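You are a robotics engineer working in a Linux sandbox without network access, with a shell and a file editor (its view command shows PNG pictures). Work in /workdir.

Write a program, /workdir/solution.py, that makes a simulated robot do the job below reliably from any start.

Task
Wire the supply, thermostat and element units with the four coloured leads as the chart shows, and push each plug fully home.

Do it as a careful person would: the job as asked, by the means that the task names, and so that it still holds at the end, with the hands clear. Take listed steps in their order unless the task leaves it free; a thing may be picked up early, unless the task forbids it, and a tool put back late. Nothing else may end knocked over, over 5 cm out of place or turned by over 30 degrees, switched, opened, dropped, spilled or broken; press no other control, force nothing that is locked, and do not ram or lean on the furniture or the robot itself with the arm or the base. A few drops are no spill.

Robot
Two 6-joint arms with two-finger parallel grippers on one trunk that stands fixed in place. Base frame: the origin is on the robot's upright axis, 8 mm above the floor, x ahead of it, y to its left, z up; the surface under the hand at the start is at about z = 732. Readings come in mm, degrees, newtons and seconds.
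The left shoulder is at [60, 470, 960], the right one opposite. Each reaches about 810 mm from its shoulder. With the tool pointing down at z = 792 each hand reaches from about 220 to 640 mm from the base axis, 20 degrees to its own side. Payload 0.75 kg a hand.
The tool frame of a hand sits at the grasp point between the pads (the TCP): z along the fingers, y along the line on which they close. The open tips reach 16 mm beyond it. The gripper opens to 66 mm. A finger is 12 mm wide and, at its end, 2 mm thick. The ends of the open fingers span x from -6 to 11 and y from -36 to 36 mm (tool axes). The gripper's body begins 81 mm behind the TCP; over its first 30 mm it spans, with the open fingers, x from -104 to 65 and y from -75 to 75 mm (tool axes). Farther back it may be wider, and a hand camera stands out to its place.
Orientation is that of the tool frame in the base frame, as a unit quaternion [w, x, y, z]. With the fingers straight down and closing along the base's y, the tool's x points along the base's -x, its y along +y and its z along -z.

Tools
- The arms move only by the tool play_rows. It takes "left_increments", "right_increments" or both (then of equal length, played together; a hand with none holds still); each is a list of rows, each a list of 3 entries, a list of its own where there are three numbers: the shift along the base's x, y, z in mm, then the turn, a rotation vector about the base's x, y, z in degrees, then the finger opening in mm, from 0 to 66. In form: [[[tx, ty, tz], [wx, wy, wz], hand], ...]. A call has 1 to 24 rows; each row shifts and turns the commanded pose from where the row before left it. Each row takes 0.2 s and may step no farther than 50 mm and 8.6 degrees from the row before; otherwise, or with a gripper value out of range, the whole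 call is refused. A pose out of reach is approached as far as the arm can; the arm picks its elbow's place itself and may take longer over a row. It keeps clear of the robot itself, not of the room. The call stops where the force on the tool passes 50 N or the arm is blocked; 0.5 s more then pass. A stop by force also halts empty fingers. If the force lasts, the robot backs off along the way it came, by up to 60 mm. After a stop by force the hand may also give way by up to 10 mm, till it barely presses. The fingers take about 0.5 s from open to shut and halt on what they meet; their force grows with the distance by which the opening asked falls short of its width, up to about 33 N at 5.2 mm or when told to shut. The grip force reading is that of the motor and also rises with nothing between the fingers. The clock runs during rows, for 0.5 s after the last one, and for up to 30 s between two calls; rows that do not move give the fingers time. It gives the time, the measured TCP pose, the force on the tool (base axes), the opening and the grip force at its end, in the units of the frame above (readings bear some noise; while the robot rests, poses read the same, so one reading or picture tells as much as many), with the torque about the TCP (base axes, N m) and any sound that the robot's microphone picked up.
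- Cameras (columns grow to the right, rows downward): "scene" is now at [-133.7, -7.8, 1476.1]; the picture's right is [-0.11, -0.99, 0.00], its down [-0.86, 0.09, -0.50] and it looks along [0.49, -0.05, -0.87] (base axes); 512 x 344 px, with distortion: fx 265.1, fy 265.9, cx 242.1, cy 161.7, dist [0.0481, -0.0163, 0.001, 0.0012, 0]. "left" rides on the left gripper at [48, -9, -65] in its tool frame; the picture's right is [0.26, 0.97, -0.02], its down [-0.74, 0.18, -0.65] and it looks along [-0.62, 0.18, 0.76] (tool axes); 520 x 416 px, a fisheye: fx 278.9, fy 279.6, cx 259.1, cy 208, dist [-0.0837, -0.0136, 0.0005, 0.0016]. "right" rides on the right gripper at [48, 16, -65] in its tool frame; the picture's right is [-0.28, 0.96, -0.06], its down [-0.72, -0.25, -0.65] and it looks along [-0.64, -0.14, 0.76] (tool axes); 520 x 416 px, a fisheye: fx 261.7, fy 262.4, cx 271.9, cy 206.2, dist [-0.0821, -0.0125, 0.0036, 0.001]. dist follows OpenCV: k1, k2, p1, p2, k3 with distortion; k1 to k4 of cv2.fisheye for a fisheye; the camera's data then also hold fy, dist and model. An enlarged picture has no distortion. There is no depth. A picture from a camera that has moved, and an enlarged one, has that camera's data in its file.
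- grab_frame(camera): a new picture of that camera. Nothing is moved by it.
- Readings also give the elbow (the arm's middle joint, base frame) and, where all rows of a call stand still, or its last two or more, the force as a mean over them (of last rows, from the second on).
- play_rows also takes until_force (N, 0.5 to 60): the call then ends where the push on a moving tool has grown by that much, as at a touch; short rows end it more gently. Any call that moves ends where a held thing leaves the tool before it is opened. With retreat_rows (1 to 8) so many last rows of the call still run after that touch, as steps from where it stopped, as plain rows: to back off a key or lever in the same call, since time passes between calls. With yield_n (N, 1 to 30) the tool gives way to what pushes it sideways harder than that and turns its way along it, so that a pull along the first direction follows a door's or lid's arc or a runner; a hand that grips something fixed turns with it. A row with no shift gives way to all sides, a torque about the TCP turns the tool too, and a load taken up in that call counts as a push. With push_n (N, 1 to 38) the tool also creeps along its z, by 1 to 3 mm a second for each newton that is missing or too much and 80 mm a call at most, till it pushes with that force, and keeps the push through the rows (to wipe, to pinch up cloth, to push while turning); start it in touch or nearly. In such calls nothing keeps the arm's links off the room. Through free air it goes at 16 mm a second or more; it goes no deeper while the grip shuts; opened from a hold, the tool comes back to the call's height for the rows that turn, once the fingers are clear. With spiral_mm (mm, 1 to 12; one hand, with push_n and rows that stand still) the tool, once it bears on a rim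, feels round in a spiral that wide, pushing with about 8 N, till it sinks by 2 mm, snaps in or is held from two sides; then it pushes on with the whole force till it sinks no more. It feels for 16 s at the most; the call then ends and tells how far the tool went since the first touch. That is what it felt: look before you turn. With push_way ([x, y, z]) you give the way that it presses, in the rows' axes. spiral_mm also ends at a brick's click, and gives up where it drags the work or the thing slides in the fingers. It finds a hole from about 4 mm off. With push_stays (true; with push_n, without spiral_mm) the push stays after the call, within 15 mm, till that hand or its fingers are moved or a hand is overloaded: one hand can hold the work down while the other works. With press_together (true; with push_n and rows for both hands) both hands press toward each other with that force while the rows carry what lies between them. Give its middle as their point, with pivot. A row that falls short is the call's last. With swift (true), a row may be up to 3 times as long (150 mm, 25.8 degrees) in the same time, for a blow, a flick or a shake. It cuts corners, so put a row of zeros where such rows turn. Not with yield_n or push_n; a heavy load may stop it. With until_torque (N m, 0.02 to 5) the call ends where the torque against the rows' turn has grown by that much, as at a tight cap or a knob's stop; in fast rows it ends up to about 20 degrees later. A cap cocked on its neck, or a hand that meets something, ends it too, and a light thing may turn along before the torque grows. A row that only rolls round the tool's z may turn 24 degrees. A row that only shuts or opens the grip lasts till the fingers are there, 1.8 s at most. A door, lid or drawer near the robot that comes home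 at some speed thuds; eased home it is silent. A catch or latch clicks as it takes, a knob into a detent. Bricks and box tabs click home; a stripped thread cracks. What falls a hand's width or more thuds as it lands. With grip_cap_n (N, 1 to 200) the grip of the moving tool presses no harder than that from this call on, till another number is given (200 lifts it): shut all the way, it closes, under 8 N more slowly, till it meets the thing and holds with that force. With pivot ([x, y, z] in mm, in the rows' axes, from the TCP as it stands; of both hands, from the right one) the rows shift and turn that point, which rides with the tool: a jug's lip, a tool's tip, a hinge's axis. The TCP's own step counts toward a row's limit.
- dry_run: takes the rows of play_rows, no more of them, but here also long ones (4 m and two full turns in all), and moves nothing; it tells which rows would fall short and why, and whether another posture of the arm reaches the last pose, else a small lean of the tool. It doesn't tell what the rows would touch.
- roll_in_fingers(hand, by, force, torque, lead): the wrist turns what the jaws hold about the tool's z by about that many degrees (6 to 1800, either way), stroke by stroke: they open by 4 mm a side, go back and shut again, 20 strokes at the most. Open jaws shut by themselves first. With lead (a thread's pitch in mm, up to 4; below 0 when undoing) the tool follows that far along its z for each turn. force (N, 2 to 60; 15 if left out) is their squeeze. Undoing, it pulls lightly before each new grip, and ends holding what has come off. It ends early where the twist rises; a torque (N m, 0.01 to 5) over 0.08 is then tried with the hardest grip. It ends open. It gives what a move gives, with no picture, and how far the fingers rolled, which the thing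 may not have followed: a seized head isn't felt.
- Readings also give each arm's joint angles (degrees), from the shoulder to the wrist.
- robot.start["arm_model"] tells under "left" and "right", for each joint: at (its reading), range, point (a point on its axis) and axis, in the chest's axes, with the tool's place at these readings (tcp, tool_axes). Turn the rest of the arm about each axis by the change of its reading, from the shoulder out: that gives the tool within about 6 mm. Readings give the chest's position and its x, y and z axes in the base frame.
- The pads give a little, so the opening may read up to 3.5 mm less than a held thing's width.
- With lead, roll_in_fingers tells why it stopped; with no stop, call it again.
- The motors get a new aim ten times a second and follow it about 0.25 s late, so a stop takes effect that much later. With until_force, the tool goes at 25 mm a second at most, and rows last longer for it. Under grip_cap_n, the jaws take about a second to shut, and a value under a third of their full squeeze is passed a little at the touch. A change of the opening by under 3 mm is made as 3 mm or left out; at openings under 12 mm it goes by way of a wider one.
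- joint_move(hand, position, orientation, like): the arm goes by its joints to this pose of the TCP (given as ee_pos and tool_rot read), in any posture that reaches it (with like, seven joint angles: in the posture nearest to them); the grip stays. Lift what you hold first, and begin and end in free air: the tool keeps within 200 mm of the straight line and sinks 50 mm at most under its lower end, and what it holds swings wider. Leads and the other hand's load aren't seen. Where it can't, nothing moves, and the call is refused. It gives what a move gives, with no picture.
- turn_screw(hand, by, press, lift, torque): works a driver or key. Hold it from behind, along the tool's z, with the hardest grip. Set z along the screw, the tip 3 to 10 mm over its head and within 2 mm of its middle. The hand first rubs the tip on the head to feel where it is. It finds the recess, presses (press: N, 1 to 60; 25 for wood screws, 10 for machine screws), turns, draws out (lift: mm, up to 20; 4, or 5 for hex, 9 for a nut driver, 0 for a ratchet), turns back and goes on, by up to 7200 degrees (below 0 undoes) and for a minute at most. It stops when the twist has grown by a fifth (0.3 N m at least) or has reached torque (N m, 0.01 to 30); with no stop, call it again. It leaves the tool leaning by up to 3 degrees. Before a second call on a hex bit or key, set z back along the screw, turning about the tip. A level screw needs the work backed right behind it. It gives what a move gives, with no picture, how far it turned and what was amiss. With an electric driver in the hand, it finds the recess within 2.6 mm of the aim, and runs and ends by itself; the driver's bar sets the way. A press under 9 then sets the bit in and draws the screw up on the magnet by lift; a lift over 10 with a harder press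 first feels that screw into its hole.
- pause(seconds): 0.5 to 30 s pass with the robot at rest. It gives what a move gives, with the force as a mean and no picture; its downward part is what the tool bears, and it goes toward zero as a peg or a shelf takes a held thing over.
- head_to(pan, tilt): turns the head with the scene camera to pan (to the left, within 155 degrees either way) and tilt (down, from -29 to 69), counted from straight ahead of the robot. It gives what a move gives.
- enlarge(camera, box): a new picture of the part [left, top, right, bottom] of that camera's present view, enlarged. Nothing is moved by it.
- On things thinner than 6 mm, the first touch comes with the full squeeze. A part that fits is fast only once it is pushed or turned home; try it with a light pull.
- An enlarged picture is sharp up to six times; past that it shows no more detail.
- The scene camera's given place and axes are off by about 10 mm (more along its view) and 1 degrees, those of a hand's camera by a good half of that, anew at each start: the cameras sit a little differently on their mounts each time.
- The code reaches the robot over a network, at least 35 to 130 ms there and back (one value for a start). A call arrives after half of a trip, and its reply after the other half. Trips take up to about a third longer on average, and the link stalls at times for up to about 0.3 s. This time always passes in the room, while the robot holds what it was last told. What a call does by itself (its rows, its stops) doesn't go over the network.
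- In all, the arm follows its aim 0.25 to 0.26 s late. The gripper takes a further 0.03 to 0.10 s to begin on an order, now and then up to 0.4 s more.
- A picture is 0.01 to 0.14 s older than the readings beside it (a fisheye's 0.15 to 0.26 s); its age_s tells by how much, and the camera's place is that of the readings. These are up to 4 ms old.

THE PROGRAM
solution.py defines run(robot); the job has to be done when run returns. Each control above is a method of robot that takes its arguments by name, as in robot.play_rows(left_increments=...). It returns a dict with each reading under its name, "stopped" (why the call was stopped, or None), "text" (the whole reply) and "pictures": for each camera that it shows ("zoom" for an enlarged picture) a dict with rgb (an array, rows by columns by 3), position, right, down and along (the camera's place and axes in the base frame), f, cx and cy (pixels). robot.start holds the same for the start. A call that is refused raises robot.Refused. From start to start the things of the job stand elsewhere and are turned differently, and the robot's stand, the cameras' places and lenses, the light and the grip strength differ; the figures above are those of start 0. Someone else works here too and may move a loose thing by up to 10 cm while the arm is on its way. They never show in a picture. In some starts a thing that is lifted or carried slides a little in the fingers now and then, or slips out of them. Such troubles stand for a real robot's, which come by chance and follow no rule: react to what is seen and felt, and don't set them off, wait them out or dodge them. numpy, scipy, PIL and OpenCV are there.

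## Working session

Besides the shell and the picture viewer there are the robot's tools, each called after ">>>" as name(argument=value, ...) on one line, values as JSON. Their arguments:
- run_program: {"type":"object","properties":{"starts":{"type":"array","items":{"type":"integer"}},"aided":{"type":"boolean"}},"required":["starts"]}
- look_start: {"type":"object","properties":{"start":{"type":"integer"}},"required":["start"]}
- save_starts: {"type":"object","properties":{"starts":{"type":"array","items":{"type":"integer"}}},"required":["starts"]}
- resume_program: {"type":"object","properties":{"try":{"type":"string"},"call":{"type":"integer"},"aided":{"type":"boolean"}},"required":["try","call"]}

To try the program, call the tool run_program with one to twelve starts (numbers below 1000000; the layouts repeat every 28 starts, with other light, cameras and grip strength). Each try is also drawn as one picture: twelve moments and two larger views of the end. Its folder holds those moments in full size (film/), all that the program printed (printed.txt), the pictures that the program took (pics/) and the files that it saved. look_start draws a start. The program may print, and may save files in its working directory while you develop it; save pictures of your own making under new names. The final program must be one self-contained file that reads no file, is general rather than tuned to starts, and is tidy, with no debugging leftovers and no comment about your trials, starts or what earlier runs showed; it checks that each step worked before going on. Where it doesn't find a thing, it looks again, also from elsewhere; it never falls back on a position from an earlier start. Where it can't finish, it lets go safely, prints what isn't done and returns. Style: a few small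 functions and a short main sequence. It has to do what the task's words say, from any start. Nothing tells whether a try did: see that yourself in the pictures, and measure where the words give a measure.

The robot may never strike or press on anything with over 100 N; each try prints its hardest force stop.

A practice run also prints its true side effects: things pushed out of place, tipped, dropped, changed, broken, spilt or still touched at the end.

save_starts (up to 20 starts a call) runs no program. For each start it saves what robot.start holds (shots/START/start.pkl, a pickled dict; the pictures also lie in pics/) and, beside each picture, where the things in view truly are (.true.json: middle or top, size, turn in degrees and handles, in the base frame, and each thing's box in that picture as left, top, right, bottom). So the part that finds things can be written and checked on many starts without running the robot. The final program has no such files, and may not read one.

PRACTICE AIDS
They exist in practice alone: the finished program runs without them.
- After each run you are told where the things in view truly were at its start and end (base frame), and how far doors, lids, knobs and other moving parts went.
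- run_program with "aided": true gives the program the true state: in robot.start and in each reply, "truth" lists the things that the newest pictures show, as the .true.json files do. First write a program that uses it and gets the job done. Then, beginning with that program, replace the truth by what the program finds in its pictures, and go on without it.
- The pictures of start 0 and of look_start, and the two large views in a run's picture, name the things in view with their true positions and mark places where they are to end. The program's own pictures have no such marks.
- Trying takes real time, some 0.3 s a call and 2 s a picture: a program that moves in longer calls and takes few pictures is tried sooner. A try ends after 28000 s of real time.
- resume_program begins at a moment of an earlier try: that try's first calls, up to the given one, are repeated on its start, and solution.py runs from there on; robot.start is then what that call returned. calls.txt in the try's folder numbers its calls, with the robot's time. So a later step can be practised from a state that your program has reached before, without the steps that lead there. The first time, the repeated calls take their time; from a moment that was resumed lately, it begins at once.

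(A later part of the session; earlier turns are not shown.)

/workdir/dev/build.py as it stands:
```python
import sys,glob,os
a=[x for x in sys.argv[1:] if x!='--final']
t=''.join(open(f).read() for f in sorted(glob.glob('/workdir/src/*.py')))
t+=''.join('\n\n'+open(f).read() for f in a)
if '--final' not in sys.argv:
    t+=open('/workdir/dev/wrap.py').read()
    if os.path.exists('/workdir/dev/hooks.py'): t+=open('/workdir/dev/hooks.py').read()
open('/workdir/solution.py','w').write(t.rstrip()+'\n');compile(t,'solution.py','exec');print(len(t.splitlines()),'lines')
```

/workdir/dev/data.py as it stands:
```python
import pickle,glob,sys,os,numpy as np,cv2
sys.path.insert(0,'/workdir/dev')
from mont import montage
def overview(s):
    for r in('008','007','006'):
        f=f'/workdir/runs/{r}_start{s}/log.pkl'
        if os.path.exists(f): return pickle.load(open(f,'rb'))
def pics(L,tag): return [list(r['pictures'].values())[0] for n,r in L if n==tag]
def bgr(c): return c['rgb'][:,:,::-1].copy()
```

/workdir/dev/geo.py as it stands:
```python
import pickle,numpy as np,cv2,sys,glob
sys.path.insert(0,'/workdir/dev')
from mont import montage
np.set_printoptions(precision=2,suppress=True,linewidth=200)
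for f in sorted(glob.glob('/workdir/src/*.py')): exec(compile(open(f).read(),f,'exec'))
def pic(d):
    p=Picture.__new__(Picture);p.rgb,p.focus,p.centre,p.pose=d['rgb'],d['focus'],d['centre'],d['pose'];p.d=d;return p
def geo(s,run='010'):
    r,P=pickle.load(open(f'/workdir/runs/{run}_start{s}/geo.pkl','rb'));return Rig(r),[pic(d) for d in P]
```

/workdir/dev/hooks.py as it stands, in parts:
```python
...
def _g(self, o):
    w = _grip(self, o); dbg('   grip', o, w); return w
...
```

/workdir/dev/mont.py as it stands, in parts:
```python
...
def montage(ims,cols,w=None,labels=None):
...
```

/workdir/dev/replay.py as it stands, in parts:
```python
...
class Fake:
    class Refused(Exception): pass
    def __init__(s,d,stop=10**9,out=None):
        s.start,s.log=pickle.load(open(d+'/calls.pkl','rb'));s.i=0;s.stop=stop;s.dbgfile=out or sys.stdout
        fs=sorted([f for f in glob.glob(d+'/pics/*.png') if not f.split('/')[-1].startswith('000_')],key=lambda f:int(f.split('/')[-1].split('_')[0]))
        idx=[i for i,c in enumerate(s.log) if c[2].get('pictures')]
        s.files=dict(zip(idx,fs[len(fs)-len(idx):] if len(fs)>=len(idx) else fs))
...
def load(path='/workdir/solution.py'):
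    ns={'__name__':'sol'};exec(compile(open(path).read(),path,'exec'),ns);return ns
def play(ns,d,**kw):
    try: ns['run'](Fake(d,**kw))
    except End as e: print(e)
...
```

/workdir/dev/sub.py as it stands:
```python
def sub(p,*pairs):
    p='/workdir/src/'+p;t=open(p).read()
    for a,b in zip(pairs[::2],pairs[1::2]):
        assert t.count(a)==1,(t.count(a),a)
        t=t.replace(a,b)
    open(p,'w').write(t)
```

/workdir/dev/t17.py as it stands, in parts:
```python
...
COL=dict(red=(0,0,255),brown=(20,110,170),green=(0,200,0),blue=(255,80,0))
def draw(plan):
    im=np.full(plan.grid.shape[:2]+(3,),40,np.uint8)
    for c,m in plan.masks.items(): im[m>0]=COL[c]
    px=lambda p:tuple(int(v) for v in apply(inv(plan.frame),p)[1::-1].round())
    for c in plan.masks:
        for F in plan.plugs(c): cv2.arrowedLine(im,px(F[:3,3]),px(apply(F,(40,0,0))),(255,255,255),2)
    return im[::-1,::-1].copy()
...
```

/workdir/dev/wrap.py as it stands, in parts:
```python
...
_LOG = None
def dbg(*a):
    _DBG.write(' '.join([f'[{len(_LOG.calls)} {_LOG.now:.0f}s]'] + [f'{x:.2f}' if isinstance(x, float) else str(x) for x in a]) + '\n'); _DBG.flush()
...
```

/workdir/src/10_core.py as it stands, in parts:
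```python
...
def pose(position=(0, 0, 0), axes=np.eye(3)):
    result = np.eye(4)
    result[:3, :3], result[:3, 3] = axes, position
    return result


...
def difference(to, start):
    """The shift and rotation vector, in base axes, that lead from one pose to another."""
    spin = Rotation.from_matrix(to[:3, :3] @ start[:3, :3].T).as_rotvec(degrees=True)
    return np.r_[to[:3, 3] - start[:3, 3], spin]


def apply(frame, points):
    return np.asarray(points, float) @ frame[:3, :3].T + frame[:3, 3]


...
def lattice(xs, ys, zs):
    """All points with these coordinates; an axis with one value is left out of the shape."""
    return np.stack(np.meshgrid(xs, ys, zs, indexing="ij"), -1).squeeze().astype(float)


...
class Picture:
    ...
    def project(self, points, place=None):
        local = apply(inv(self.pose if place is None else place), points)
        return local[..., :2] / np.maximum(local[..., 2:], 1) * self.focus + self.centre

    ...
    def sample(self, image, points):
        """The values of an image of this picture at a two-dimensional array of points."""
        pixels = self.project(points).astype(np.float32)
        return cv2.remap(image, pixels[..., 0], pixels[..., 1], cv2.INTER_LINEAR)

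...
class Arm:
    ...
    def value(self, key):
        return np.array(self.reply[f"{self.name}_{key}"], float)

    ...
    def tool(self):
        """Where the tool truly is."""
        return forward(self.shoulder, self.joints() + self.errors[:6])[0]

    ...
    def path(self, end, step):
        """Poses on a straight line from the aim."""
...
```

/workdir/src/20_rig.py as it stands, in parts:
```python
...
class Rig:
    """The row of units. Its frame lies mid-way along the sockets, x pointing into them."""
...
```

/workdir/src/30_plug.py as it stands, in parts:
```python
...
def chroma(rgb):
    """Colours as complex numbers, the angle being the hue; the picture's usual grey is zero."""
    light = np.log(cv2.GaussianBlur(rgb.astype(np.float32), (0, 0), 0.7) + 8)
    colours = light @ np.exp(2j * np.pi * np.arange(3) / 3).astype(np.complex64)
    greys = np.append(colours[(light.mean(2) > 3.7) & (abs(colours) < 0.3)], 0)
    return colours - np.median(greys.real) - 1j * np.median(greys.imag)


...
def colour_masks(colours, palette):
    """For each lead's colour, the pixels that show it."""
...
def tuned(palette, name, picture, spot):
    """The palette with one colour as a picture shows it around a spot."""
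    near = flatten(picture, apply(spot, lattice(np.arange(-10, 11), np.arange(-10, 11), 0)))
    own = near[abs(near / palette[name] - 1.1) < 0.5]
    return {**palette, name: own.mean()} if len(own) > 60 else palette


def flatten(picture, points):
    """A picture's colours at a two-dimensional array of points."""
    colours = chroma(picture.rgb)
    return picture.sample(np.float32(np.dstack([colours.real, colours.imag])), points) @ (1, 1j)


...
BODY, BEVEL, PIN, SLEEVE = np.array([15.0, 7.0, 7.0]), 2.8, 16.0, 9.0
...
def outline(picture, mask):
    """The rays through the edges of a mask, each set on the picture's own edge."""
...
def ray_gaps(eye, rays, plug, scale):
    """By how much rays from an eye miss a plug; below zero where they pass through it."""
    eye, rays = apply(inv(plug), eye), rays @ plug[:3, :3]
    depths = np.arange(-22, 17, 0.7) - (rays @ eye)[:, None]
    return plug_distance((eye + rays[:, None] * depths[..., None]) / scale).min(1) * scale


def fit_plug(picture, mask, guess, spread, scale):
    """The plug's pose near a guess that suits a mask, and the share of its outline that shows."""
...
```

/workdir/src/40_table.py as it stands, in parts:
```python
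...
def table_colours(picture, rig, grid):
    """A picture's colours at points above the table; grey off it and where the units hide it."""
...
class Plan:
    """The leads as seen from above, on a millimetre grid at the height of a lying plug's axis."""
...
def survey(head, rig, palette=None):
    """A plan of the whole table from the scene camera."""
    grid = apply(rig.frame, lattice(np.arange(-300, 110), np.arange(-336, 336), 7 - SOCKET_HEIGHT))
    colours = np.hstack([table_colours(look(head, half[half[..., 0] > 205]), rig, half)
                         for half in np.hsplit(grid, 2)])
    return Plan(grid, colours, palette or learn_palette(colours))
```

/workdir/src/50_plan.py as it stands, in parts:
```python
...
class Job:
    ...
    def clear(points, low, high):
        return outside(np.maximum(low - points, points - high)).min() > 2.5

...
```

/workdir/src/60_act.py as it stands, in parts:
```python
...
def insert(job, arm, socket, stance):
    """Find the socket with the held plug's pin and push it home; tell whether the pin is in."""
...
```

```bash
cd /workdir && cat > dev/sum.py <<'E'
"""one line per move of a run"""
import sys,re,glob
for d in sys.argv[1:]:
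    print('##',d);cur=None
    for l in open(d+'/dbg.txt'):
        m=re.match(r'\[(\d+) (\d+)s\]\s+(\S+) ?(.*)',l)
        if not m: continue
        n,t,k,r=m.groups();r=re.sub(r'\.(?=[ \]])','',re.sub(r'\s+',' ',r)).replace('[ ','[')
        if k=='next_move':
            if cur: print(cur)
            cur=f'{n} '+re.sub(r' z \[.*\]','',r.replace('===== ','')).replace('DIRECT','D').replace('SHIFT end=','S').replace('cost ','c').replace('left','L').replace('right','R')
        elif cur is None: continue
        elif 'SETBACK' in r: cur+=f' |{n} {k}!'+('' if k in('locate','close_on') else r[8:40])
        elif k=='grip' and r.startswith('0 '): cur+=' w'+r[2:-1]
        elif k=='resting_place': cur+=' ->'+r
        elif k=='push_home': cur+=f' |{n} '+r.replace('True','SNAP').replace('False','no')
        elif k=='see_plug' and not r.startswith('scene'): cur+=' s'+r.split()[-1]
        elif k=='press_again': cur+=' PRESS'+r
        elif k=='HEARD' and 'snap None' not in r: cur+=' H:'+r[:30]
        elif k=='NOTE': cur+=' '+r
    print(cur)
E
python3 dev/sum.py runs/020_start{0,1,2,3,4,5,6,7}
```

```text
## runs/020_start0
76 green 2 L D [360 265 739 96] c95 s0.91 w12.7 s0.49 |110 SNAP [-1.62 -0.06 0.15]
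118 brown 0 L D [384 100 739 60] c91 s0.91 w12.7 s0.69 |153 SNAP [1.71 0.1 -0.6 ]
161 brown 3 L D [432 -32 739 -60] c51 s0.91 w12.7 s0.77 |198 SNAP [0.55 0.02 -0.76]
207 green 7 R D [298 -188 739 -117] c103 s0.89 w12.8 s0.47 |244 SNAP [2.06 -0.17 -1.2 ]
254 red 4 L D [435 343 739 87] c112 s0.86 w12.8 s0.31 ->[396 296 739 64]
284 red 4 L D [400 296 739 90] c84 |287 locate!
296 blue 1 L D [257 339 739 123] c135 s0.92 w12.8 s0.47 |335 SNAP [2.31 0.24 -1.78]
345 red 4 L D [400 296 739 90] c194 |348 locate!
357 red 5 L S52 [432 103 739 -33] c255 w2.4 ->[406 41 739 -56]
381 red 4 L D [399 279 739 54] c85 s0.25 w12.8 s0.35 |407 no [-15.26 -1.99 -2.02] s0.45 |422 no [-15.16 -0.35 -1.61] s0.59 |436 no [-15.02 -0.8 -4.2 ] s0.59 |461 SNAP [1 -0.1 -1.28]
471 red 5 R D [451 15 739 -45] c82 s0.39 w14.6 |482 close_on!
492 red 5 L D [456 18 739 -39] c200 |495 locate!
504 red 5 L S38 [427 42 739 -42] c223 w0.4 |515 close_on!
524 red 5 L S80 [435 93 739 -45] c246 |527 locate!
536 red 5 L D [452 13 739 -54] c309 s0.51 w12.7 s0.23 ->[435 -2 739 -56]
566 red 5 R D [443 -21 739 -24] c48 s0.85 w12.8 s0.54 |602 SNAP [1.69 0.48 -1.04]
612 blue 6 L S38 [273 -109 739 -137] c278 w2.3 ->[340 -90 739 -86]
636 blue 6 R D [301 -174 739 -114] c102 s0.86 w12.7 s0.48 |663 no [-13.71 0.8 -2.03] s0.51 H:None stopped in row 1 (right h |689 SNAP [2.03 0.1 -1.27]
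## runs/020_start1
79 green 7 R D [425 -212 745 -48] c74 s0.84 w11.9 s0.57 |106 no [-13.43 1.84 -1.07] s0.65 |130 SNAP [2.68 -1.59 -0.93]
138 brown 3 R D [362 -332 745 -102] c89 |141 locate!
148 red 5 R D [323 -122 745 -63] c100 s0.85 w11.9 s0.55 |182 SNAP [1.22 -0.89 -0.35]
190 red 4 R D [283 29 745 96] c82 s0.83 w11.9 s0.57 |226 SNAP [1.39 -0.8 -0.8 ]
235 brown 3 R D [362 -332 745 -102] c199 |238 locate!
246 brown 0 L D [443 32 745 75] c215 s0.79 w14.0 |257 close_on!
266 green 2 L S38 [468 114 745 80] c250 w2.7 ->[395 100 745 58]
290 green 2 L D [416 137 745 57] c50 s0.81 w11.9 s0.55 |326 no [-3.48 1.89 -1.79] w11.9 |353 SNAP [0.03 1.19 0.11] PRESS2
363 brown 0 L D [441 33 745 75] c225 s0.81 w13.2 |374 close_on!
384 brown 3 R S38 [369 -295 745 -95] c268 w2.4 ->[321 -246 745 -92]
408 brown 3 R D [316 -289 745 -96] c101 |411 locate!
420 brown 3 R D [316 -289 745 -96] c211 |423 locate!
432 brown 0 R S38 [444 17 745 73] c278 w2.4 ->[394 80 745 58]
457 brown 0 L D [414 110 745 57] c80 s0.79 w11.9 s0.53 |492 SNAP [1.47 1.18 -0.56]
502 brown 3 L S220 [375 57 745 -101] c335 w1.9 ->[313 86 745 -92]
526 brown 3 R D [358 -46 745 -54] c154 |529 locate!
538 brown 3 L S52 [326 -4 745 -54] c249 w2.2 ->[322 96 745 -2]
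## runs/020_start2
76 green 2 L D [417 281 743 63] c88 s0.85 w12.8 s0.61 |113 SNAP [0.92 -0.06 -0.44]
121 brown 3 R D [396 -258 743 -81] c91 |124 locate!
131 green 7 R D [303 -184 743 -108] c104 s0.85 w12.8 s0.86 |167 SNAP [1.43 0.08 -1.3 ]
176 red 4 R D [311 158 743 48] c114 s0.87 w12.8 s0.62 |212 SNAP [1.26 -0.01 -0.86]
222 red 5 R D [274 -153 743 -63] c114 s0.81 w13.1 s0.33 ->[329 -198 743 -62]
251 red 5 R D [325 -201 743 -57] c71 s0.88 w12.8 s0.64 |278 no [-14.57 -0.56 -3.17] s0.65 |302 SNAP [1.62 0.15 -0.64]
312 brown 3 R D [396 -258 743 -81] c201 |315 locate!
324 brown 0 R S38 [460 41 743 58] c261 w2.9 ->[377 68 743 58]
349 brown 0 L D [403 94 743 75] c83 s0.44 w12.8 s0.55 |383 SNAP [0.7 -0.31 -0.55]
393 brown 3 L D [386 -101 743 -78] c282 s0.50 w12.8 s0.58 H:snap stopped in row 2 (left ha |429 SNAP [0.51 0.13 -0.03]
439 blue 1 L S0 [286 228 743 15] c304 s0.67 w12.8 ->[298 163 743 -2]
466 blue 1 L D [295 166 743 -3] c117 s0.83 w12.8 s0.67 |502 SNAP [0.44 -0.19 -0.74]
512 blue 6 R S0 [246 -205 743 -75] c311 s0.71 w13.1 ->[308 -237 743 -62]
536 blue 6 R D [303 -239 743 -72] c76 s0.86 w12.8 s0.70 |572 SNAP [1.05 0.11 -1.08]
## runs/020_start3
79 red 4 L D [407 279 752 90] c88 s0.84 w12.6 s0.57 |107 no [-13.54 -1.27 -0.92] s0.57 |129 SNAP [1.49 0.5 -1.18]
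137 red 5 R D [421 -82 752 -12] c45 s0.47 w12.6 s0.63 |172 SNAP [1.7 -0.9 -0.2]
181 brown 0 L D [440 157 752 69] c93 s0.83 w12.6 s0.48 |215 SNAP [0.15 0.62 -0.46]
225 green 2 L D [357 231 752 54] c99 s0.81 w12.6 s0.55 |259 SNAP [-0.01 0.91 -0.64]
269 green 7 R D [300 -210 752 -96] c72 |272 locate!
281 blue 1 L D [295 272 752 48] c115 s0.84 w12.6 s0.58 |313 SNAP [-0.15 1.35 -0.78]
323 blue 6 R D [251 -158 752 -99] c115 s0.49 w12.6 s0.24 ->[260 -86 752 -96]
352 blue 6 R D [261 -92 752 -84] c114 s0.70 w12.6 s0.54 |378 no [-13.64 -0.6 -0.69] s0.53 |397 SNAP [-0.09 -1.5 -0.48]
407 green 7 R D [300 -210 752 -96] c182 |410 locate!
419 green 7 R S38 [303 -172 752 -93] c251 w2.4 ->[372 -160 752 -96]
443 green 7 R D [370 -200 752 -81] c55 s0.86 w12.6 s0.64 |470 no [-13.85 -0.14 -1.24] s0.64 |490 SNAP [0.78 -0.53 -0.33]
500 brown 3 L S290 [457 201 752 -128] c412 |503 locate!
512 brown 3 L S290 [457 201 752 -128] c522 |515 locate!
524 brown 3 L S290 [457 201 752 -128] c632 |527 locate!
536 brown 3 L S290 [457 201 752 -128] c742 |539 locate!
548 brown 3 L S290 [457 201 752 -128] c852 |551 locate!
560 brown 3 L S290 [457 201 752 -128] c962 |563 locate!
572 brown 3 L S290 [457 201 752 -128] c1072 |575 locate!
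## runs/020_start4
76 green 7 R D [494 -223 741 -72] c90 s0.83 w12.6 s0.40 |111 SNAP [1.71 -0.41 -0.28]
119 green 2 L D [370 152 741 96] c71 s0.83 w12.6 s0.63 |154 SNAP [1.05 0.4 -1.46]
163 brown 0 L D [468 240 741 114] c91 s0.82 w12.6 s0.66 |200 SNAP [2.14 0.68 -1.41]
209 brown 3 R D [472 -115 741 -54] c57 s0.79 w12.6 s0.59 |244 SNAP [2.34 0.59 -1.33]
254 red 4 R D [361 76 741 120] c104 s0.85 w12.6 s0.54 |281 no [-12.53 1.29 -1.59] s0.57 |305 SNAP [2.46 -0.46 -1.1 ]
315 red 5 R D [331 -251 741 -81] c85 s0.82 w12.6 s0.59 |342 no [-12.9 3.09 -3.05] s0.65 |367 SNAP [2.7 -0.46 -1.26]
377 blue 6 R D [295 -248 741 -114] c140 s0.85 w12.6 s0.54 |412 SNAP [2.26 -0.12 -0.7 ]
422 blue 1 L D [281 156 741 102] c109 s0.72 w12.6 s0.64 |449 no [-12.53 -0.8 -4.08] s0.63 |476 SNAP [4.23 1.52 -1.85]
## runs/020_start5
79 brown 0 L D [432 182 739 60] c90 s0.85 w12.6 s0.53 |106 no [-14.55 -0.45 -0.93] s0.56 |129 SNAP [0.83 2.06 -0.14]
137 brown 3 L D [315 -69 739 -90] c73 |140 locate!
147 red 4 L D [351 290 739 84] c103 s0.89 w12.3 s0.60 |183 SNAP [0.73 0.8 0.26]
192 green 2 L D [329 210 739 75] c100 s0.89 w12.6 s0.59 |228 SNAP [1.36 1.76 -0 ]
237 brown 3 L D [304 -57 739 -93] c101 |240 locate!
248 green 7 R D [264 -244 739 -93] c102 s0.73 w12.6 s0.51 |281 SNAP [-0.85 -0.02 -0.47]
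291 blue 1 L D [285 266 739 60] c127 s0.88 w12.6 s0.44 |331 SNAP [2.06 1.47 -1.02]
341 brown 3 L D [305 -57 739 -90] c186 |344 locate!
353 brown 3 L S80 [302 21 739 -97] c276 w2.2 ->[309 149 739 -90]
377 brown 3 R S38 [275 115 739 133] c268 w2.5 ->[329 81 739 90]
401 brown 3 L S38 [315 48 739 -55] c254 w1.7 |412 close_on!
422 brown 3 L D [337 30 739 -48] c224 s0.75 w12.6 s0.68 |457 SNAP [1.28 1.31 -0.51]
467 red 5 L S38 [244 63 739 152] c278 w2.5 ->[289 117 739 -90]
492 red 5 L S0 [260 102 739 -168] c247 s0.87 w12.6 ->[289 39 739 -90]
517 red 5 L D [257 68 739 -135] c131 s0.84 w12.3 s0.56 |543 no [-15.57 -0.24 -1.53] s0.56 |557 no [-15.75 -2.45 0.06] s0.58 |571 no [-15.95 -0.71 -3.2 ] s0.60 |585 no [-15.69 0.17 -1.25] s0.63 ->[309 19 739 -90]
602 blue 6 L S38 [251 194 739 -179] c278 w0.0 |614 close_on!
624 blue 6 L S52 [265 192 739 180] c285 w0.0 |636 close_on!
646 red 5 L S66 [276 61 739 153] c289 w2.5 ->[309 5 739 -90]
## runs/020_start6
83 green 2 L D [519 211 753 42] c86 s0.83 w13.2 |94 close_on!
100 brown 0 L D [406 242 753 93] c99 s0.84 w12.1 s0.66 |135 SNAP [1.1 -0.15 -0.71]
143 brown 3 L D [453 -74 753 -72] c63 s0.79 w12.1 s0.63 |176 SNAP [0.73 -0.96 -0.92]
185 green 7 R D [342 -191 753 -99] c111 |188 locate!
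196 blue 1 L D [328 261 753 108] c118 s0.84 w12.1 s0.61 |228 SNAP [0.97 -0.12 -0.59]
237 blue 6 R D [269 -153 753 -105] c116 s0.42 w13.1 s0.34 ->[388 -157 753 -92]
265 blue 6 R D [389 -161 753 -87] c70 s0.83 w12.1 s0.60 |301 SNAP [0.94 -0.21 -0.77]
311 red 4 L D [369 180 753 93] c123 s0.84 w12.1 s0.61 |346 SNAP [-0.08 -1.58 -1.15]
356 red 5 R D [311 -186 753 -111] c105 s0.83 w13.1 s0.62 |391 SNAP [2.14 -0.58 -1.31]
401 green 7 R D [342 -191 753 -99] c221 |404 locate!
413 green 2 L S66 [486 192 753 56] c262 |416 locate!
425 green 2 L S80 [479 181 753 62] c269 w5.1 |436 close_on!
446 green 2 L D [522 248 753 57] c268 |449 locate!
458 green 2 L S52 [494 204 753 58] c272 w2.8 ->[436 236 753 28]
483 green 7 R D [338 -152 753 -87] c112 s0.81 w12.0 s0.61 |516 SNAP [0.95 -0.2 -1.11]
526 green 2 L D [466 193 753 27] c53 s0.83 w12.6 s0.66 |553 no [-12.58 -1.18 -1.06] s0.70 |568 no [-14.03 -2.95 -2.58] s0.71 |582 no [-13.55 -2 -4.45] s0.67 |596 no [-13.68 -0.36 -3.73] s0.71 |617 SNAP [1.77 -0.03 -0.61]
## runs/020_start7
77 green 7 R D [404 -266 747 -96] c83 s0.71 w12.2 s0.50 |110 SNAP [-0.96 -1.25 0.08]
118 brown 0 L D [456 167 747 99] c106 s0.81 w12.2 s0.38 |146 no [-12.75 -0.94 -1.51] s0.48 |161 no [-13.03 -1.53 -1.22] s0.60 |176 no [-12.67 -1.33 -3.76] s0.60 |191 no [-12.67 0.81 -2.55] s0.61 |206 no [-12.66 1.67 -1.44] s0.60 |221 no [-12.65 -1.11 0.63] s0.58 |236 no [-12.54 -3.87 -0.99] s0.59 |251 no [-12.58 -3.01 -1.88] s0.61 ->[398 198 747 90]
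266 brown 0 L D [399 202 747 69] c85 s0.84 w12.2 s0.65 |300 SNAP [1.51 -0.63 -1.35]
309 brown 3 L D [418 -80 747 -60] c50 s0.82 w12.2 s0.78 |342 SNAP [0.86 -0.1 -1.48]
352 green 2 L D [307 167 747 120] c108 s0.87 w12.2 s0.28 ->[418 158 747 -0]
381 green 2 L D [413 161 747 36] c51 s0.82 w12.2 s0.67 |419 SNAP [6.14 -0.27 -1.7 ]
429 red 5 R D [297 -100 747 -90] c110 s0.82 w12.2 s0.44 |455 no [-15.38 0.72 -0.64] s0.45 |469 no [-15.39 1.32 -0.61] s0.58 |483 no [-15.24 1.31 -1.96] s0.65 |497 no [-15.64 3.23 -2.33] s0.60 |511 no [-14.88 2.63 -0.18] s0.59 |525 no [-15.44 0.49 0.37] s0.61 |549 SNAP [-0.27 -2.28 -0.25]
559 red 4 R D [286 87 747 111] c83 s0.64 w12.2 s0.49 |595 SNAP [1.14 0.02 -0.1 ]
605 blue 6 R S0 [246 -214 747 -96] c324 s0.86 w12.2 ->[315 -201 747 -90]
629 blue 6 R D [316 -203 747 -87] c105 s0.73 w12.2 s0.55 |663 SNAP [-0.16 -1.23 -0.27]
673 blue 1 L S52 [251 149 747 109] c302 w2.5 ->[317 127 747 90]
697 blue 1 L D [327 180 747 72] c73 s0.83 w12.2 s0.70 |730 SNAP [0.93 -0.23 -1.75]
```

```bash
cd /workdir && cat >> dev/hooks.py <<'E'
# ---- dataset of pictures with their inputs
_REC = []; _CTX = {}
_look = look
def look(camera, points):
    p = _look(camera, points)
    _REC.append(dict(call=len(_LOG.calls), cam=camera.name, pose=p.pose, focus=p.focus, centre=p.centre, tool=camera.tool() if camera.name != 'scene' else None, **_CTX))
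    return p
def _ctx(name, info):
    f = globals()[name]
    def g(*a, **k):
        old = dict(_CTX); _CTX.update(info(*a, **k), kind=name)
        try: return f(*a, **k)
        finally: _CTX.clear(); _CTX.update(old)
    globals()[name] = g
_J = {}
def _job(job):
    _J['job'] = job
    return dict(rig=job.rig.values, palette=job.palette, filled=set(job.filled))
_ctx('locate', lambda job, m, *a: dict(_job(job), spot=m.spot, end=m.end, socket=m.socket, stance=m.stance))
_ctx('held_stance', lambda job, arm, colour, stance, *a: dict(_job(job), colour=colour, stance=stance, width=arm.value('width')))
_ctx('check_sockets', _job)
_ctx('survey', lambda head, rig, *a: _job(_J['job']) if _J else dict(rig=rig.values, palette=None, filled=set()))
_run2 = run
def run(robot):
    try: _run2(robot)
    finally: _pk.dump(_REC, open(getattr(robot, '__dict__', {}).get('recfile') or 'rec.pkl', 'wb'))
E
python3 dev/build.py && sed -i 's/s.dbgfile=out or sys.stdout/s.dbgfile=out or sys.stdout;s.recfile=rec/; s/stop=10\*\*9,out=None/stop=10**9,out=None,rec="\/dev\/null"/' dev/replay.py && cat > dev/t22.py <<'E'
import sys;sys.path.insert(0,'dev')
from replay import *
for d in sys.argv[1:]: play(load(),d,out=open('/dev/null','w'),rec=d+'/rec.pkl')
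E
cat >> dev/geo.py <<'E'
WIRING='brown blue green brown red red blue green'.split()
def recs(d,kind=None):
    """records of a run dir (rec.pkl) with their picture files"""
    R=pickle.load(open(d+'/rec.pkl','rb'));fs=sorted(glob.glob(d+'/pics/*_zoom.png'),key=lambda f:int(f.split('/')[-1].split('_')[0]))
    assert len(fs)==len(R),(d,len(fs),len(R))
    for r,f in zip(R,fs): r['file']=f;r['id']=d.split('/')[-1].replace('_start','/')+':'+str(r['call'])
    return [r for r in R if kind is None or r.get('kind')==kind]
def rpic(r): return pic(dict(r,rgb=cv2.imread(r['file'])[:,:,::-1].copy()))
def rec(i):
    a,b=i.split(':');return [r for r in recs('/workdir/runs/'+a.replace('/','_start')) if r['call']==int(b)][0]
E
export OMP_NUM_THREADS=1 OPENBLAS_NUM_THREADS=1; (python3 dev/t22.py runs/020_start{0,1,2,3} & python3 dev/t22.py runs/020_start{4,5,6,7}; wait); ls runs/020_start0/pics | wc -l; cat dev/t17.py | head -20; cat dev/mont.py
```

```text
1131 lines
All eight plugs are home.
Trying again: the brown lead no longer lies where it was seen.
Trying again: the brown lead no longer lies where it was seen.
Trying again: the brown lead no longer lies where it was seen.
Trying again: the fingers did not close on what they should.
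Trying again: the fingers did not close on what they should.
Trying again: the fingers did not close on what they should.
Not home: element L, element N
Trying again: the fingers did not close on what they should.
Trying again: the green lead no longer lies where it was seen.
Trying again: the green lead no longer lies where it was seen.
Trying again: the green lead no longer lies where it was seen.
Trying again: the fingers did not close on what they should.
Trying again: the green lead no longer lies where it was seen.
All eight plugs are home.
All eight plugs are home.
Trying again: the red lead no longer lies where it was seen.
Trying again: the red lead no longer lies where it was seen.
Trying again: the fingers did not close on what they should.
Trying again: the red lead no longer lies where it was seen.
Trying again: the fingers did not close on what they should.
Trying again: the red lead no longer lies where it was seen.
Not home: 
Trying again: the brown lead no longer lies where it was seen.
Trying again: the brown lead no longer lies where it was seen.
Trying again: the fingers did not close on what they should.
Trying again: the fingers did not close on what they should.
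Trying again: the brown lead no longer lies where it was seen.
Trying again: the brown lead no longer lies where it was seen.
Trying again: the left arm fell short.
Trying again: the brown lead no longer lies where it was seen.
Not home: supply N, thermostat IN, element N
Trying again: the brown lead no longer lies where it was seen.
Trying again: the brown lead no longer lies where it was seen.
All eight plugs are home.
Trying again: the green lead no longer lies where it was seen.
Trying again: the green lead no longer lies where it was seen.
Trying again: the brown lead no longer lies where it was seen.
Trying again: the brown lead no longer lies where it was seen.
Trying again: the brown lead no longer lies where it was seen.
Trying again: the brown lead no longer lies where it was seen.
Trying again: the brown lead no longer lies where it was seen.
Trying again: the brown lead no longer lies where it was seen.
Trying again: the brown lead no longer lies where it was seen.
Not home: thermostat IN
324
from geo import *
from data import *
import geo as _g,time
class H:
    errors=None
    def joints(s):pass
    def corrected(s,r,j,e):return r
COL=dict(red=(0,0,255),brown=(20,110,170),green=(0,200,0),blue=(255,80,0))
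def draw(plan):
    im=np.full(plan.grid.shape[:2]+(3,),40,np.uint8)
    for c,m in plan.masks.items(): im[m>0]=COL[c]
    px=lambda p:tuple(int(v) for v in apply(inv(plan.frame),p)[1::-1].round())
    for c in plan.masks:
        for F in plan.plugs(c): cv2.arrowedLine(im,px(F[:3,3]),px(apply(F,(40,0,0))),(255,255,255),2)
    return im[::-1,::-1].copy()
if __name__=='__main__':
  RG=pickle.load(open('dev/rigs.pkl','rb'));ims=[]
  for s in range(28):
    L=overview(s);rig=Rig(RG[s]);T=L[0][1]['truth']
    _g.look=lambda h,pts:Picture(pics(L,'chart')[0],H())
import sys,cv2,numpy as np
def montage(ims,cols,w=None,labels=None):
    if w: ims=[cv2.resize(i,(w,int(i.shape[0]*w/i.shape[1])),interpolation=cv2.INTER_AREA if w<i.shape[1] else cv2.INTER_CUBIC) for i in ims]
    H=max(i.shape[0] for i in ims);W=max(i.shape[1] for i in ims)
    rows=(len(ims)+cols-1)//cols
    out=np.zeros((rows*H,cols*W,3),np.uint8)
    for k,i in enumerate(ims):
        if i.ndim==2:i=np.dstack([i]*3)
        y,x=k//cols*H,k%cols*W
        out[y:y+i.shape[0],x:x+i.shape[1]]=i
        if labels: cv2.putText(out,str(labels[k]),(x+3,y+14),0,0.45,(0,255,255),1)
    return out
if __name__=='__main__':
    fs=sys.argv[4:]
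    cv2.imwrite(sys.argv[1],montage([cv2.imread(f) for f in fs],int(sys.argv[2]),int(sys.argv[3]),[f.split('/')[-1] for f in fs]))
```

```bash
cd /workdir && cat > dev/t23.py <<'E'
from t17 import *
ims=[];labs=[]
for i in sys.argv[1:]:
    r=rec(i);p=rpic(r);rig=Rig(r['rig']);colour=WIRING[r['socket']];span=np.arange(-55,56)
    grid=apply(r['spot'],lattice(span,span,-4 if r['end'] else 0))
    plan=Plan(grid,table_colours(p,rig,grid),tuned(r['palette'],colour,p,r['spot']))
    a=p.sample(p.rgb,apply(r['spot'],lattice(np.arange(-55,56,.5),np.arange(-55,56,.5),0)))[::-1,::-1,::-1]
    ims.append(np.hstack([a,cv2.resize(draw(plan),a.shape[:2],interpolation=0)]));labs.append(i+colour)
cv2.imwrite('view/m.png',montage(ims,4,370,labels=labs))
E
python3 dev/t23.py 020/0:287 020/0:495 020/0:527 020/1:141 020/1:411 020/1:529 020/2:124 020/3:272 020/5:140 020/5:240 020/6:188 020/6:416 020/6:449 020/0:474 020/1:249 020/6:86
```

```text
(no output)
```

View /workdir/view/m.png

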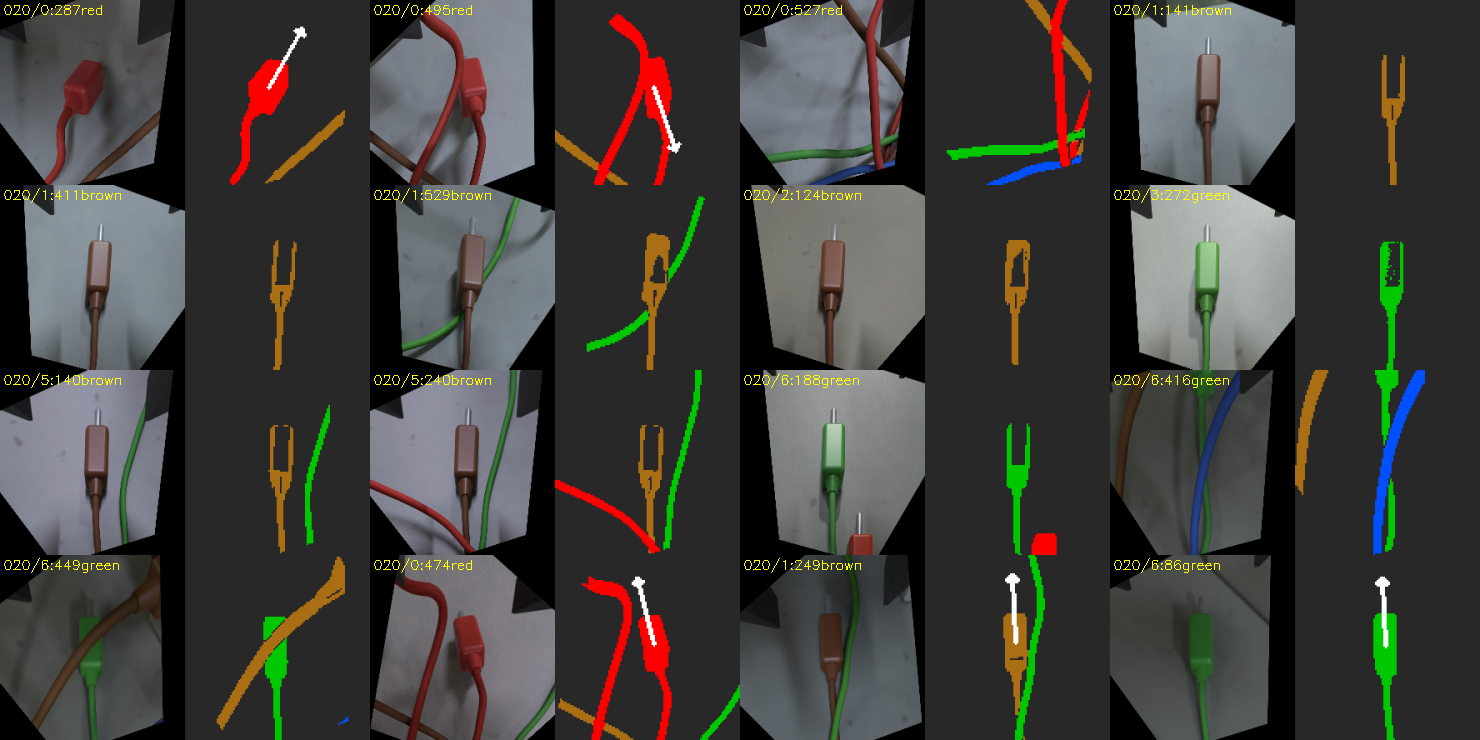

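```bash
cd /workdir && cat > dev/t24.py <<'E'
from t17 import *
rows=[]
for d in sorted(glob.glob('runs/020_*')):
  for r in recs(d,'locate'):
    if r['end']: continue
    p=rpic(r);rig=Rig(r['rig']);colour=WIRING[r['socket']]
    g=apply(r['spot'],lattice(np.arange(-6,7.),np.arange(-2,3.),7));c=flatten(p,g);c=np.median(c.real)+1j*np.median(c.imag)
    rgb=np.median(p.sample(p.rgb,g).reshape(-1,3),0)
    g=apply(r['spot'],lattice(np.arange(-30,30.),np.arange(-30,30.),0));b=abs(table_colours(p,rig,g))
    far=cv2.dilate(np.uint8(b>.3),np.ones((13,13)))==0
    bg=np.median(p.sample(p.rgb,g)[far],0)
    rows.append((colour,round(abs(c),2),round(np.angle(c,True)),r['id'],rgb,bg,np.percentile(b[far],[90,99.5]),round(abs(r['palette'][colour]),2),round(np.angle(r['palette'][colour],True)),round(np.angle(r['palette']['red'],True))))
for c in COL:
    for r in sorted([r for r in rows if r[0]==c],key=lambda r:r[1])[:9]: print(*r)
print(np.sort([r[6][1] for r in rows]))
E
python3 dev/t24.py
```

```text
red 0.45 5 020/4:318 [176. 105. 102.] [127. 120. 121.] [0.01 0.02] 0.99 10 10
red 0.48 1 020/7:432 [170. 104. 113.] [139. 142. 155.] [0.01 0.02] 0.92 8 8
red 0.62 7 020/6:359 [144.  80.  71.] [105. 108. 107.] [0.02 0.03] 1.08 12 12
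red 0.68 -6 020/2:225 [181.  84.  88.] [118. 117. 113.] [0.01 0.02] 1.04 -2 -2
red 0.78 -4 020/1:151 [166.  75.  84.] [118. 128. 133.] [0.02 0.02] 1.04 -3 -3
red 0.84 -4 020/2:254 [172.  66.  68.] [120. 118. 112.] [0.02 0.03] 1.04 -2 -2
red 0.97 2 020/0:287 [77. 27. 27.] [78. 78. 80.] [0.09 0.14] 1.0 3 3
red 0.98 2 020/0:348 [67. 23. 23.] [67. 67. 69.] [0.09 0.13] 1.0 3 3
red 1.02 3 020/0:569 [148.  49.  48.] [128. 125. 130.] [0.02 0.03] 1.0 3 3
brown 0.2 10 020/1:411 [141. 126. 127.] [132. 143. 150.] [0.01 0.02] 0.57 23 -3
brown 0.2 10 020/1:423 [154. 137. 138.] [144. 155. 164.] [0.01 0.02] 0.57 23 -3
brown 0.22 10 020/1:141 [137. 119. 119.] [130. 139. 147.] [0.01 0.02] 0.57 23 -3
brown 0.22 10 020/1:238 [132. 116. 116.] [123. 133. 140.] [0.01 0.02] 0.57 23 -3
brown 0.23 10 020/5:240 [120.  97. 103.] [141. 142. 158.] [0.01 0.02] 0.64 28 3
brown 0.24 9 020/5:140 [127. 102. 108.] [142. 143. 158.] [0.01 0.01] 0.64 28 3
brown 0.24 11 020/5:344 [119.  97. 101.] [132. 134. 149.] [0.01 0.02] 0.64 28 3
brown 0.29 8 020/2:315 [137. 103.  94.] [135. 134. 130.] [0.02 0.02] 0.56 22 -2
brown 0.31 8 020/2:124 [128.  94.  85.] [124. 123. 119.] [0.02 0.02] 0.56 22 -2
green 0.15 117 020/6:188 [154. 184. 154.] [126. 129. 129.] [0.02 0.02] 0.62 115 12
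green 0.17 117 020/6:404 [144. 175. 145.] [122. 125. 124.] [0.02 0.03] 0.62 115 12
green 0.27 109 020/3:272 [145. 192. 136.] [166. 172. 167.] [0.01 0.02] 0.6 105 -3
green 0.27 110 020/3:410 [125. 167. 118.] [145. 150. 146.] [0.02 0.02] 0.6 105 -3
green 0.31 120 020/6:486 [100. 143. 102.] [116. 119. 119.] [0.02 0.04] 0.62 115 12
green 0.34 124 020/7:80 [ 97. 141. 109.] [135. 137. 149.] [0.01 0.02] 0.53 116 8
green 0.36 115 020/5:251 [106. 157. 119.] [139. 143. 163.] [0.01 0.01] 0.69 109 3
green 0.41 114 020/2:134 [ 98. 147.  89.] [132. 131. 126.] [0.02 0.07] 0.67 107 -2
green 0.43 123 020/4:79 [ 90. 136.  86.] [126. 118. 118.] [0.02 0.02] 0.55 115 10
blue 0.35 -130 020/6:240 [112. 123. 169.] [115. 117. 117.] [0.02 0.03] 0.87 -140 12
blue 0.36 -138 020/3:355 [125. 148. 192.] [150. 156. 153.] [0.01 0.03] 0.83 -145 -3
blue 0.37 -138 020/3:326 [115. 137. 180.] [145. 150. 147.] [0.02 0.03] 0.83 -145 -3
blue 0.48 -134 020/7:632 [ 95. 111. 184.] [145. 148. 160.] [0.01 0.02] 0.8 -140 8
blue 0.5 -134 020/6:268 [ 77.  93. 144.] [107. 110. 110.] [0.02 0.04] 0.87 -140 12
blue 0.64 -137 020/7:608 [ 74.  96. 179.] [128. 130. 142.] [0.01 0.05] 0.8 -140 8
blue 0.67 -140 020/2:539 [ 88. 116. 188.] [136. 135. 131.] [0.02 0.02] 0.99 -146 -2
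blue 0.78 -138 020/4:380 [ 57.  74. 143.] [119. 112. 114.] [0.02 0.02] 0.81 -140 10
blue 0.86 -144 020/0:639 [ 56.  88. 173.] [148. 147. 157.] [0.02 0.03] 0.86 -144 3
[0.01 0.01 0.01 0.01 0.02 0.02 0.02 0.02 0.02 0.02 0.02 0.02 0.02 0.02 0.02 0.02 0.02 0.02 0.02 0.02 0.02 0.02 0.02 0.02 0.02 0.02 0.02 0.03 0.03 0.03 0.03 0.03 0.03 0.03 0.03 0.03 0.03 0.03 0.03
 0.03 0.03 0.04 0.04 0.04 0.05 0.06 0.06 0.06 0.07 0.07 0.07 0.07 0.07 0.07 0.07 0.08 0.08 0.08 0.09 0.09 0.09 0.09 0.1  0.1  0.1  0.1  0.1  0.1  0.11 0.11 0.11 0.11 0.11 0.11 0.11 0.12 0.12 0.12
 0.12 0.13 0.13 0.13 0.13 0.13 0.14 0.14 0.14 0.17 0.17 0.18 0.19 0.19]
```

```bash
cd /workdir && cat > dev/t25.py <<'E'
from t17 import *
import geo as _g
def plan_at(i,R=None):
    """survey that ends at call i"""
    a,b=i.split(':');R=R or recs('/workdir/runs/'+a.replace('/','_start'),'survey');R=[r for r in R if r['call']<=int(b)][-2:]
    P=[rpic(r) for r in R];it=iter(P);_g.look=lambda *a:next(it);rig=Rig(R[0]['rig'])
    plan=survey(None,rig,R[0]['palette'])
    im=np.hstack([p.sample(p.rgb,h) for p,h in zip(P,np.hsplit(plan.grid,2))])[::-1,::-1,::-1]
    return plan,im,R[0]
if __name__=='__main__':
    ims=[]
    for i in sys.argv[1:]:
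        plan,im,r=plan_at(i);ims.append(np.vstack([im[90:],draw(plan)[90:]]))
    cv2.imwrite('view/m.png',montage(ims,3,500,labels=sys.argv[1:]))
E
python3 dev/t25.py 020/3:500 020/0:612 020/5:467 020/7:673 020/1:266 020/5:602
```

```text
(no output)
```

View /workdir/view/m.png

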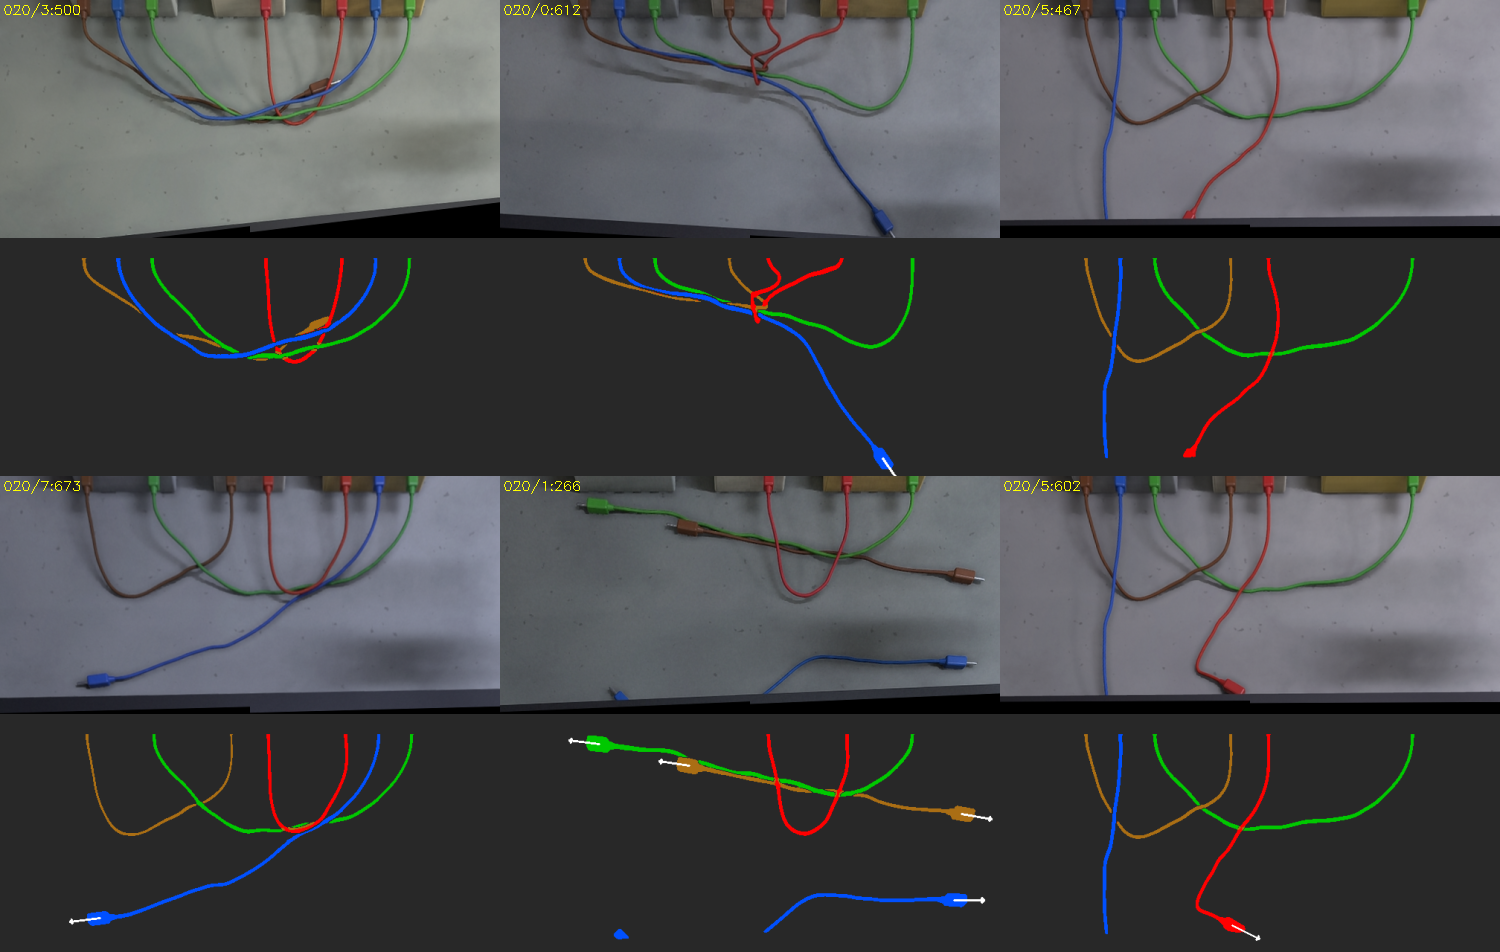

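```bash
cd /workdir
cat >> dev/geo.py <<'E'
def overlay(p,mask,plug,scale,k=1.0,crop=None):
    im=cv2.resize(np.clip(p.rgb[:,:,::-1]*(200/np.percentile(p.rgb,99)),0,255).astype(np.uint8),None,fx=k,fy=k,interpolation=cv2.INTER_CUBIC)
    I=lambda q:tuple(int(v) for v in (q+.5)*k)
    rays=outline(p,mask)
    if len(rays):
        for q,g in zip(p.project(p.pose[:3,3]+rays*500),ray_gaps(p.pose[:3,3],rays,plug,scale)): cv2.circle(im,I(q),1,(0,255,255) if abs(g)<.4 else (255,0,255),-1)
    c=p.project(apply(plug,lattice(*np.outer(BODY*scale,(-1,1))).reshape(-1,3)))
    for a in range(8):
        for b in (1,2,4): cv2.line(im,I(c[a]),I(c[a^b]),(255,255,255),1)
    t=np.linspace(0,6.3,20)
    for x in (31,):
        c=p.project(apply(plug,np.c_[x+0*t,2*np.cos(t),2*np.sin(t)]*scale));cv2.polylines(im,[np.int32([I(q) for q in c])],False,(255,255,0),1)
    return im
E
cat > dev/t26.py <<'E'
from geo import *
import types
ims=[];labs=[]
for i in sys.argv[1:]:
    a,b=i.split(':');r=[r for r in recs('/workdir/runs/'+a.replace('/','_start'),'held_stance') if r['call']>=int(b)][0]
    p=rpic(r);rig=Rig(r['rig']);c=r['colour'];guess=r['tool']@inv(r['stance'])
    mask=colour_masks(chroma(p.rgb),tuned(r['palette'],c,p,guess))[c]
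    plug,share=fit_plug(p,mask,guess,np.array((2,0.6,1.5,1,5,1.)),rig.scale)
    ims.append(overlay(p,mask,plug,rig.scale));labs.append(f"{r['id']} {share:.2f} w{r['width']}");print(r['id'],difference(inv(guess)@plug,pose()))
cv2.imwrite('view/m.png',montage(ims,4,370,labels=labs))
E
python3 dev/t26.py 020/0:254 020/0:381 020/0:536 020/2:222 020/3:323 020/6:237 020/7:352 020/7:118 020/7:176 020/7:251 020/5:560 020/7:480
```

```text
020/0:270 [ 0.32 -0.37  1.13 -0.08 -1.96  0.48]
020/0:396 [-0.5  -0.21 -0.43  0.03  2.22  0.09]
020/0:552 [-0.38  0.02  0.03  0.22  2.56 -0.31]
020/2:237 [-0.09 -0.27  0.97 -0.08  0.65  0.23]
020/3:338 [ 0.7  -0.31  2.66 -0.02 -3.8   0.04]
020/6:252 [ 0.69  0.03  1.54  0.02 -3.82  0.04]
020/7:367 [-0.77  0.49  1.7   0.14 -0.86 -0.19]
020/7:134 [-0.3  -0.04 -0.38 -0.18 -2.13  1.18]
020/7:179 [ 0.05  0.02 -0.23 -0.37 -1.38  0.85]
020/7:254 [ 0.17 -0.16  0.02 -0.22 -1.36  0.09]
020/5:560 [-0.34 -0.2  -0.07 -0.71  0.72 -0.07]
020/7:486 [-0.47  0.17  0.   -0.3  -0.32 -0.72]
```

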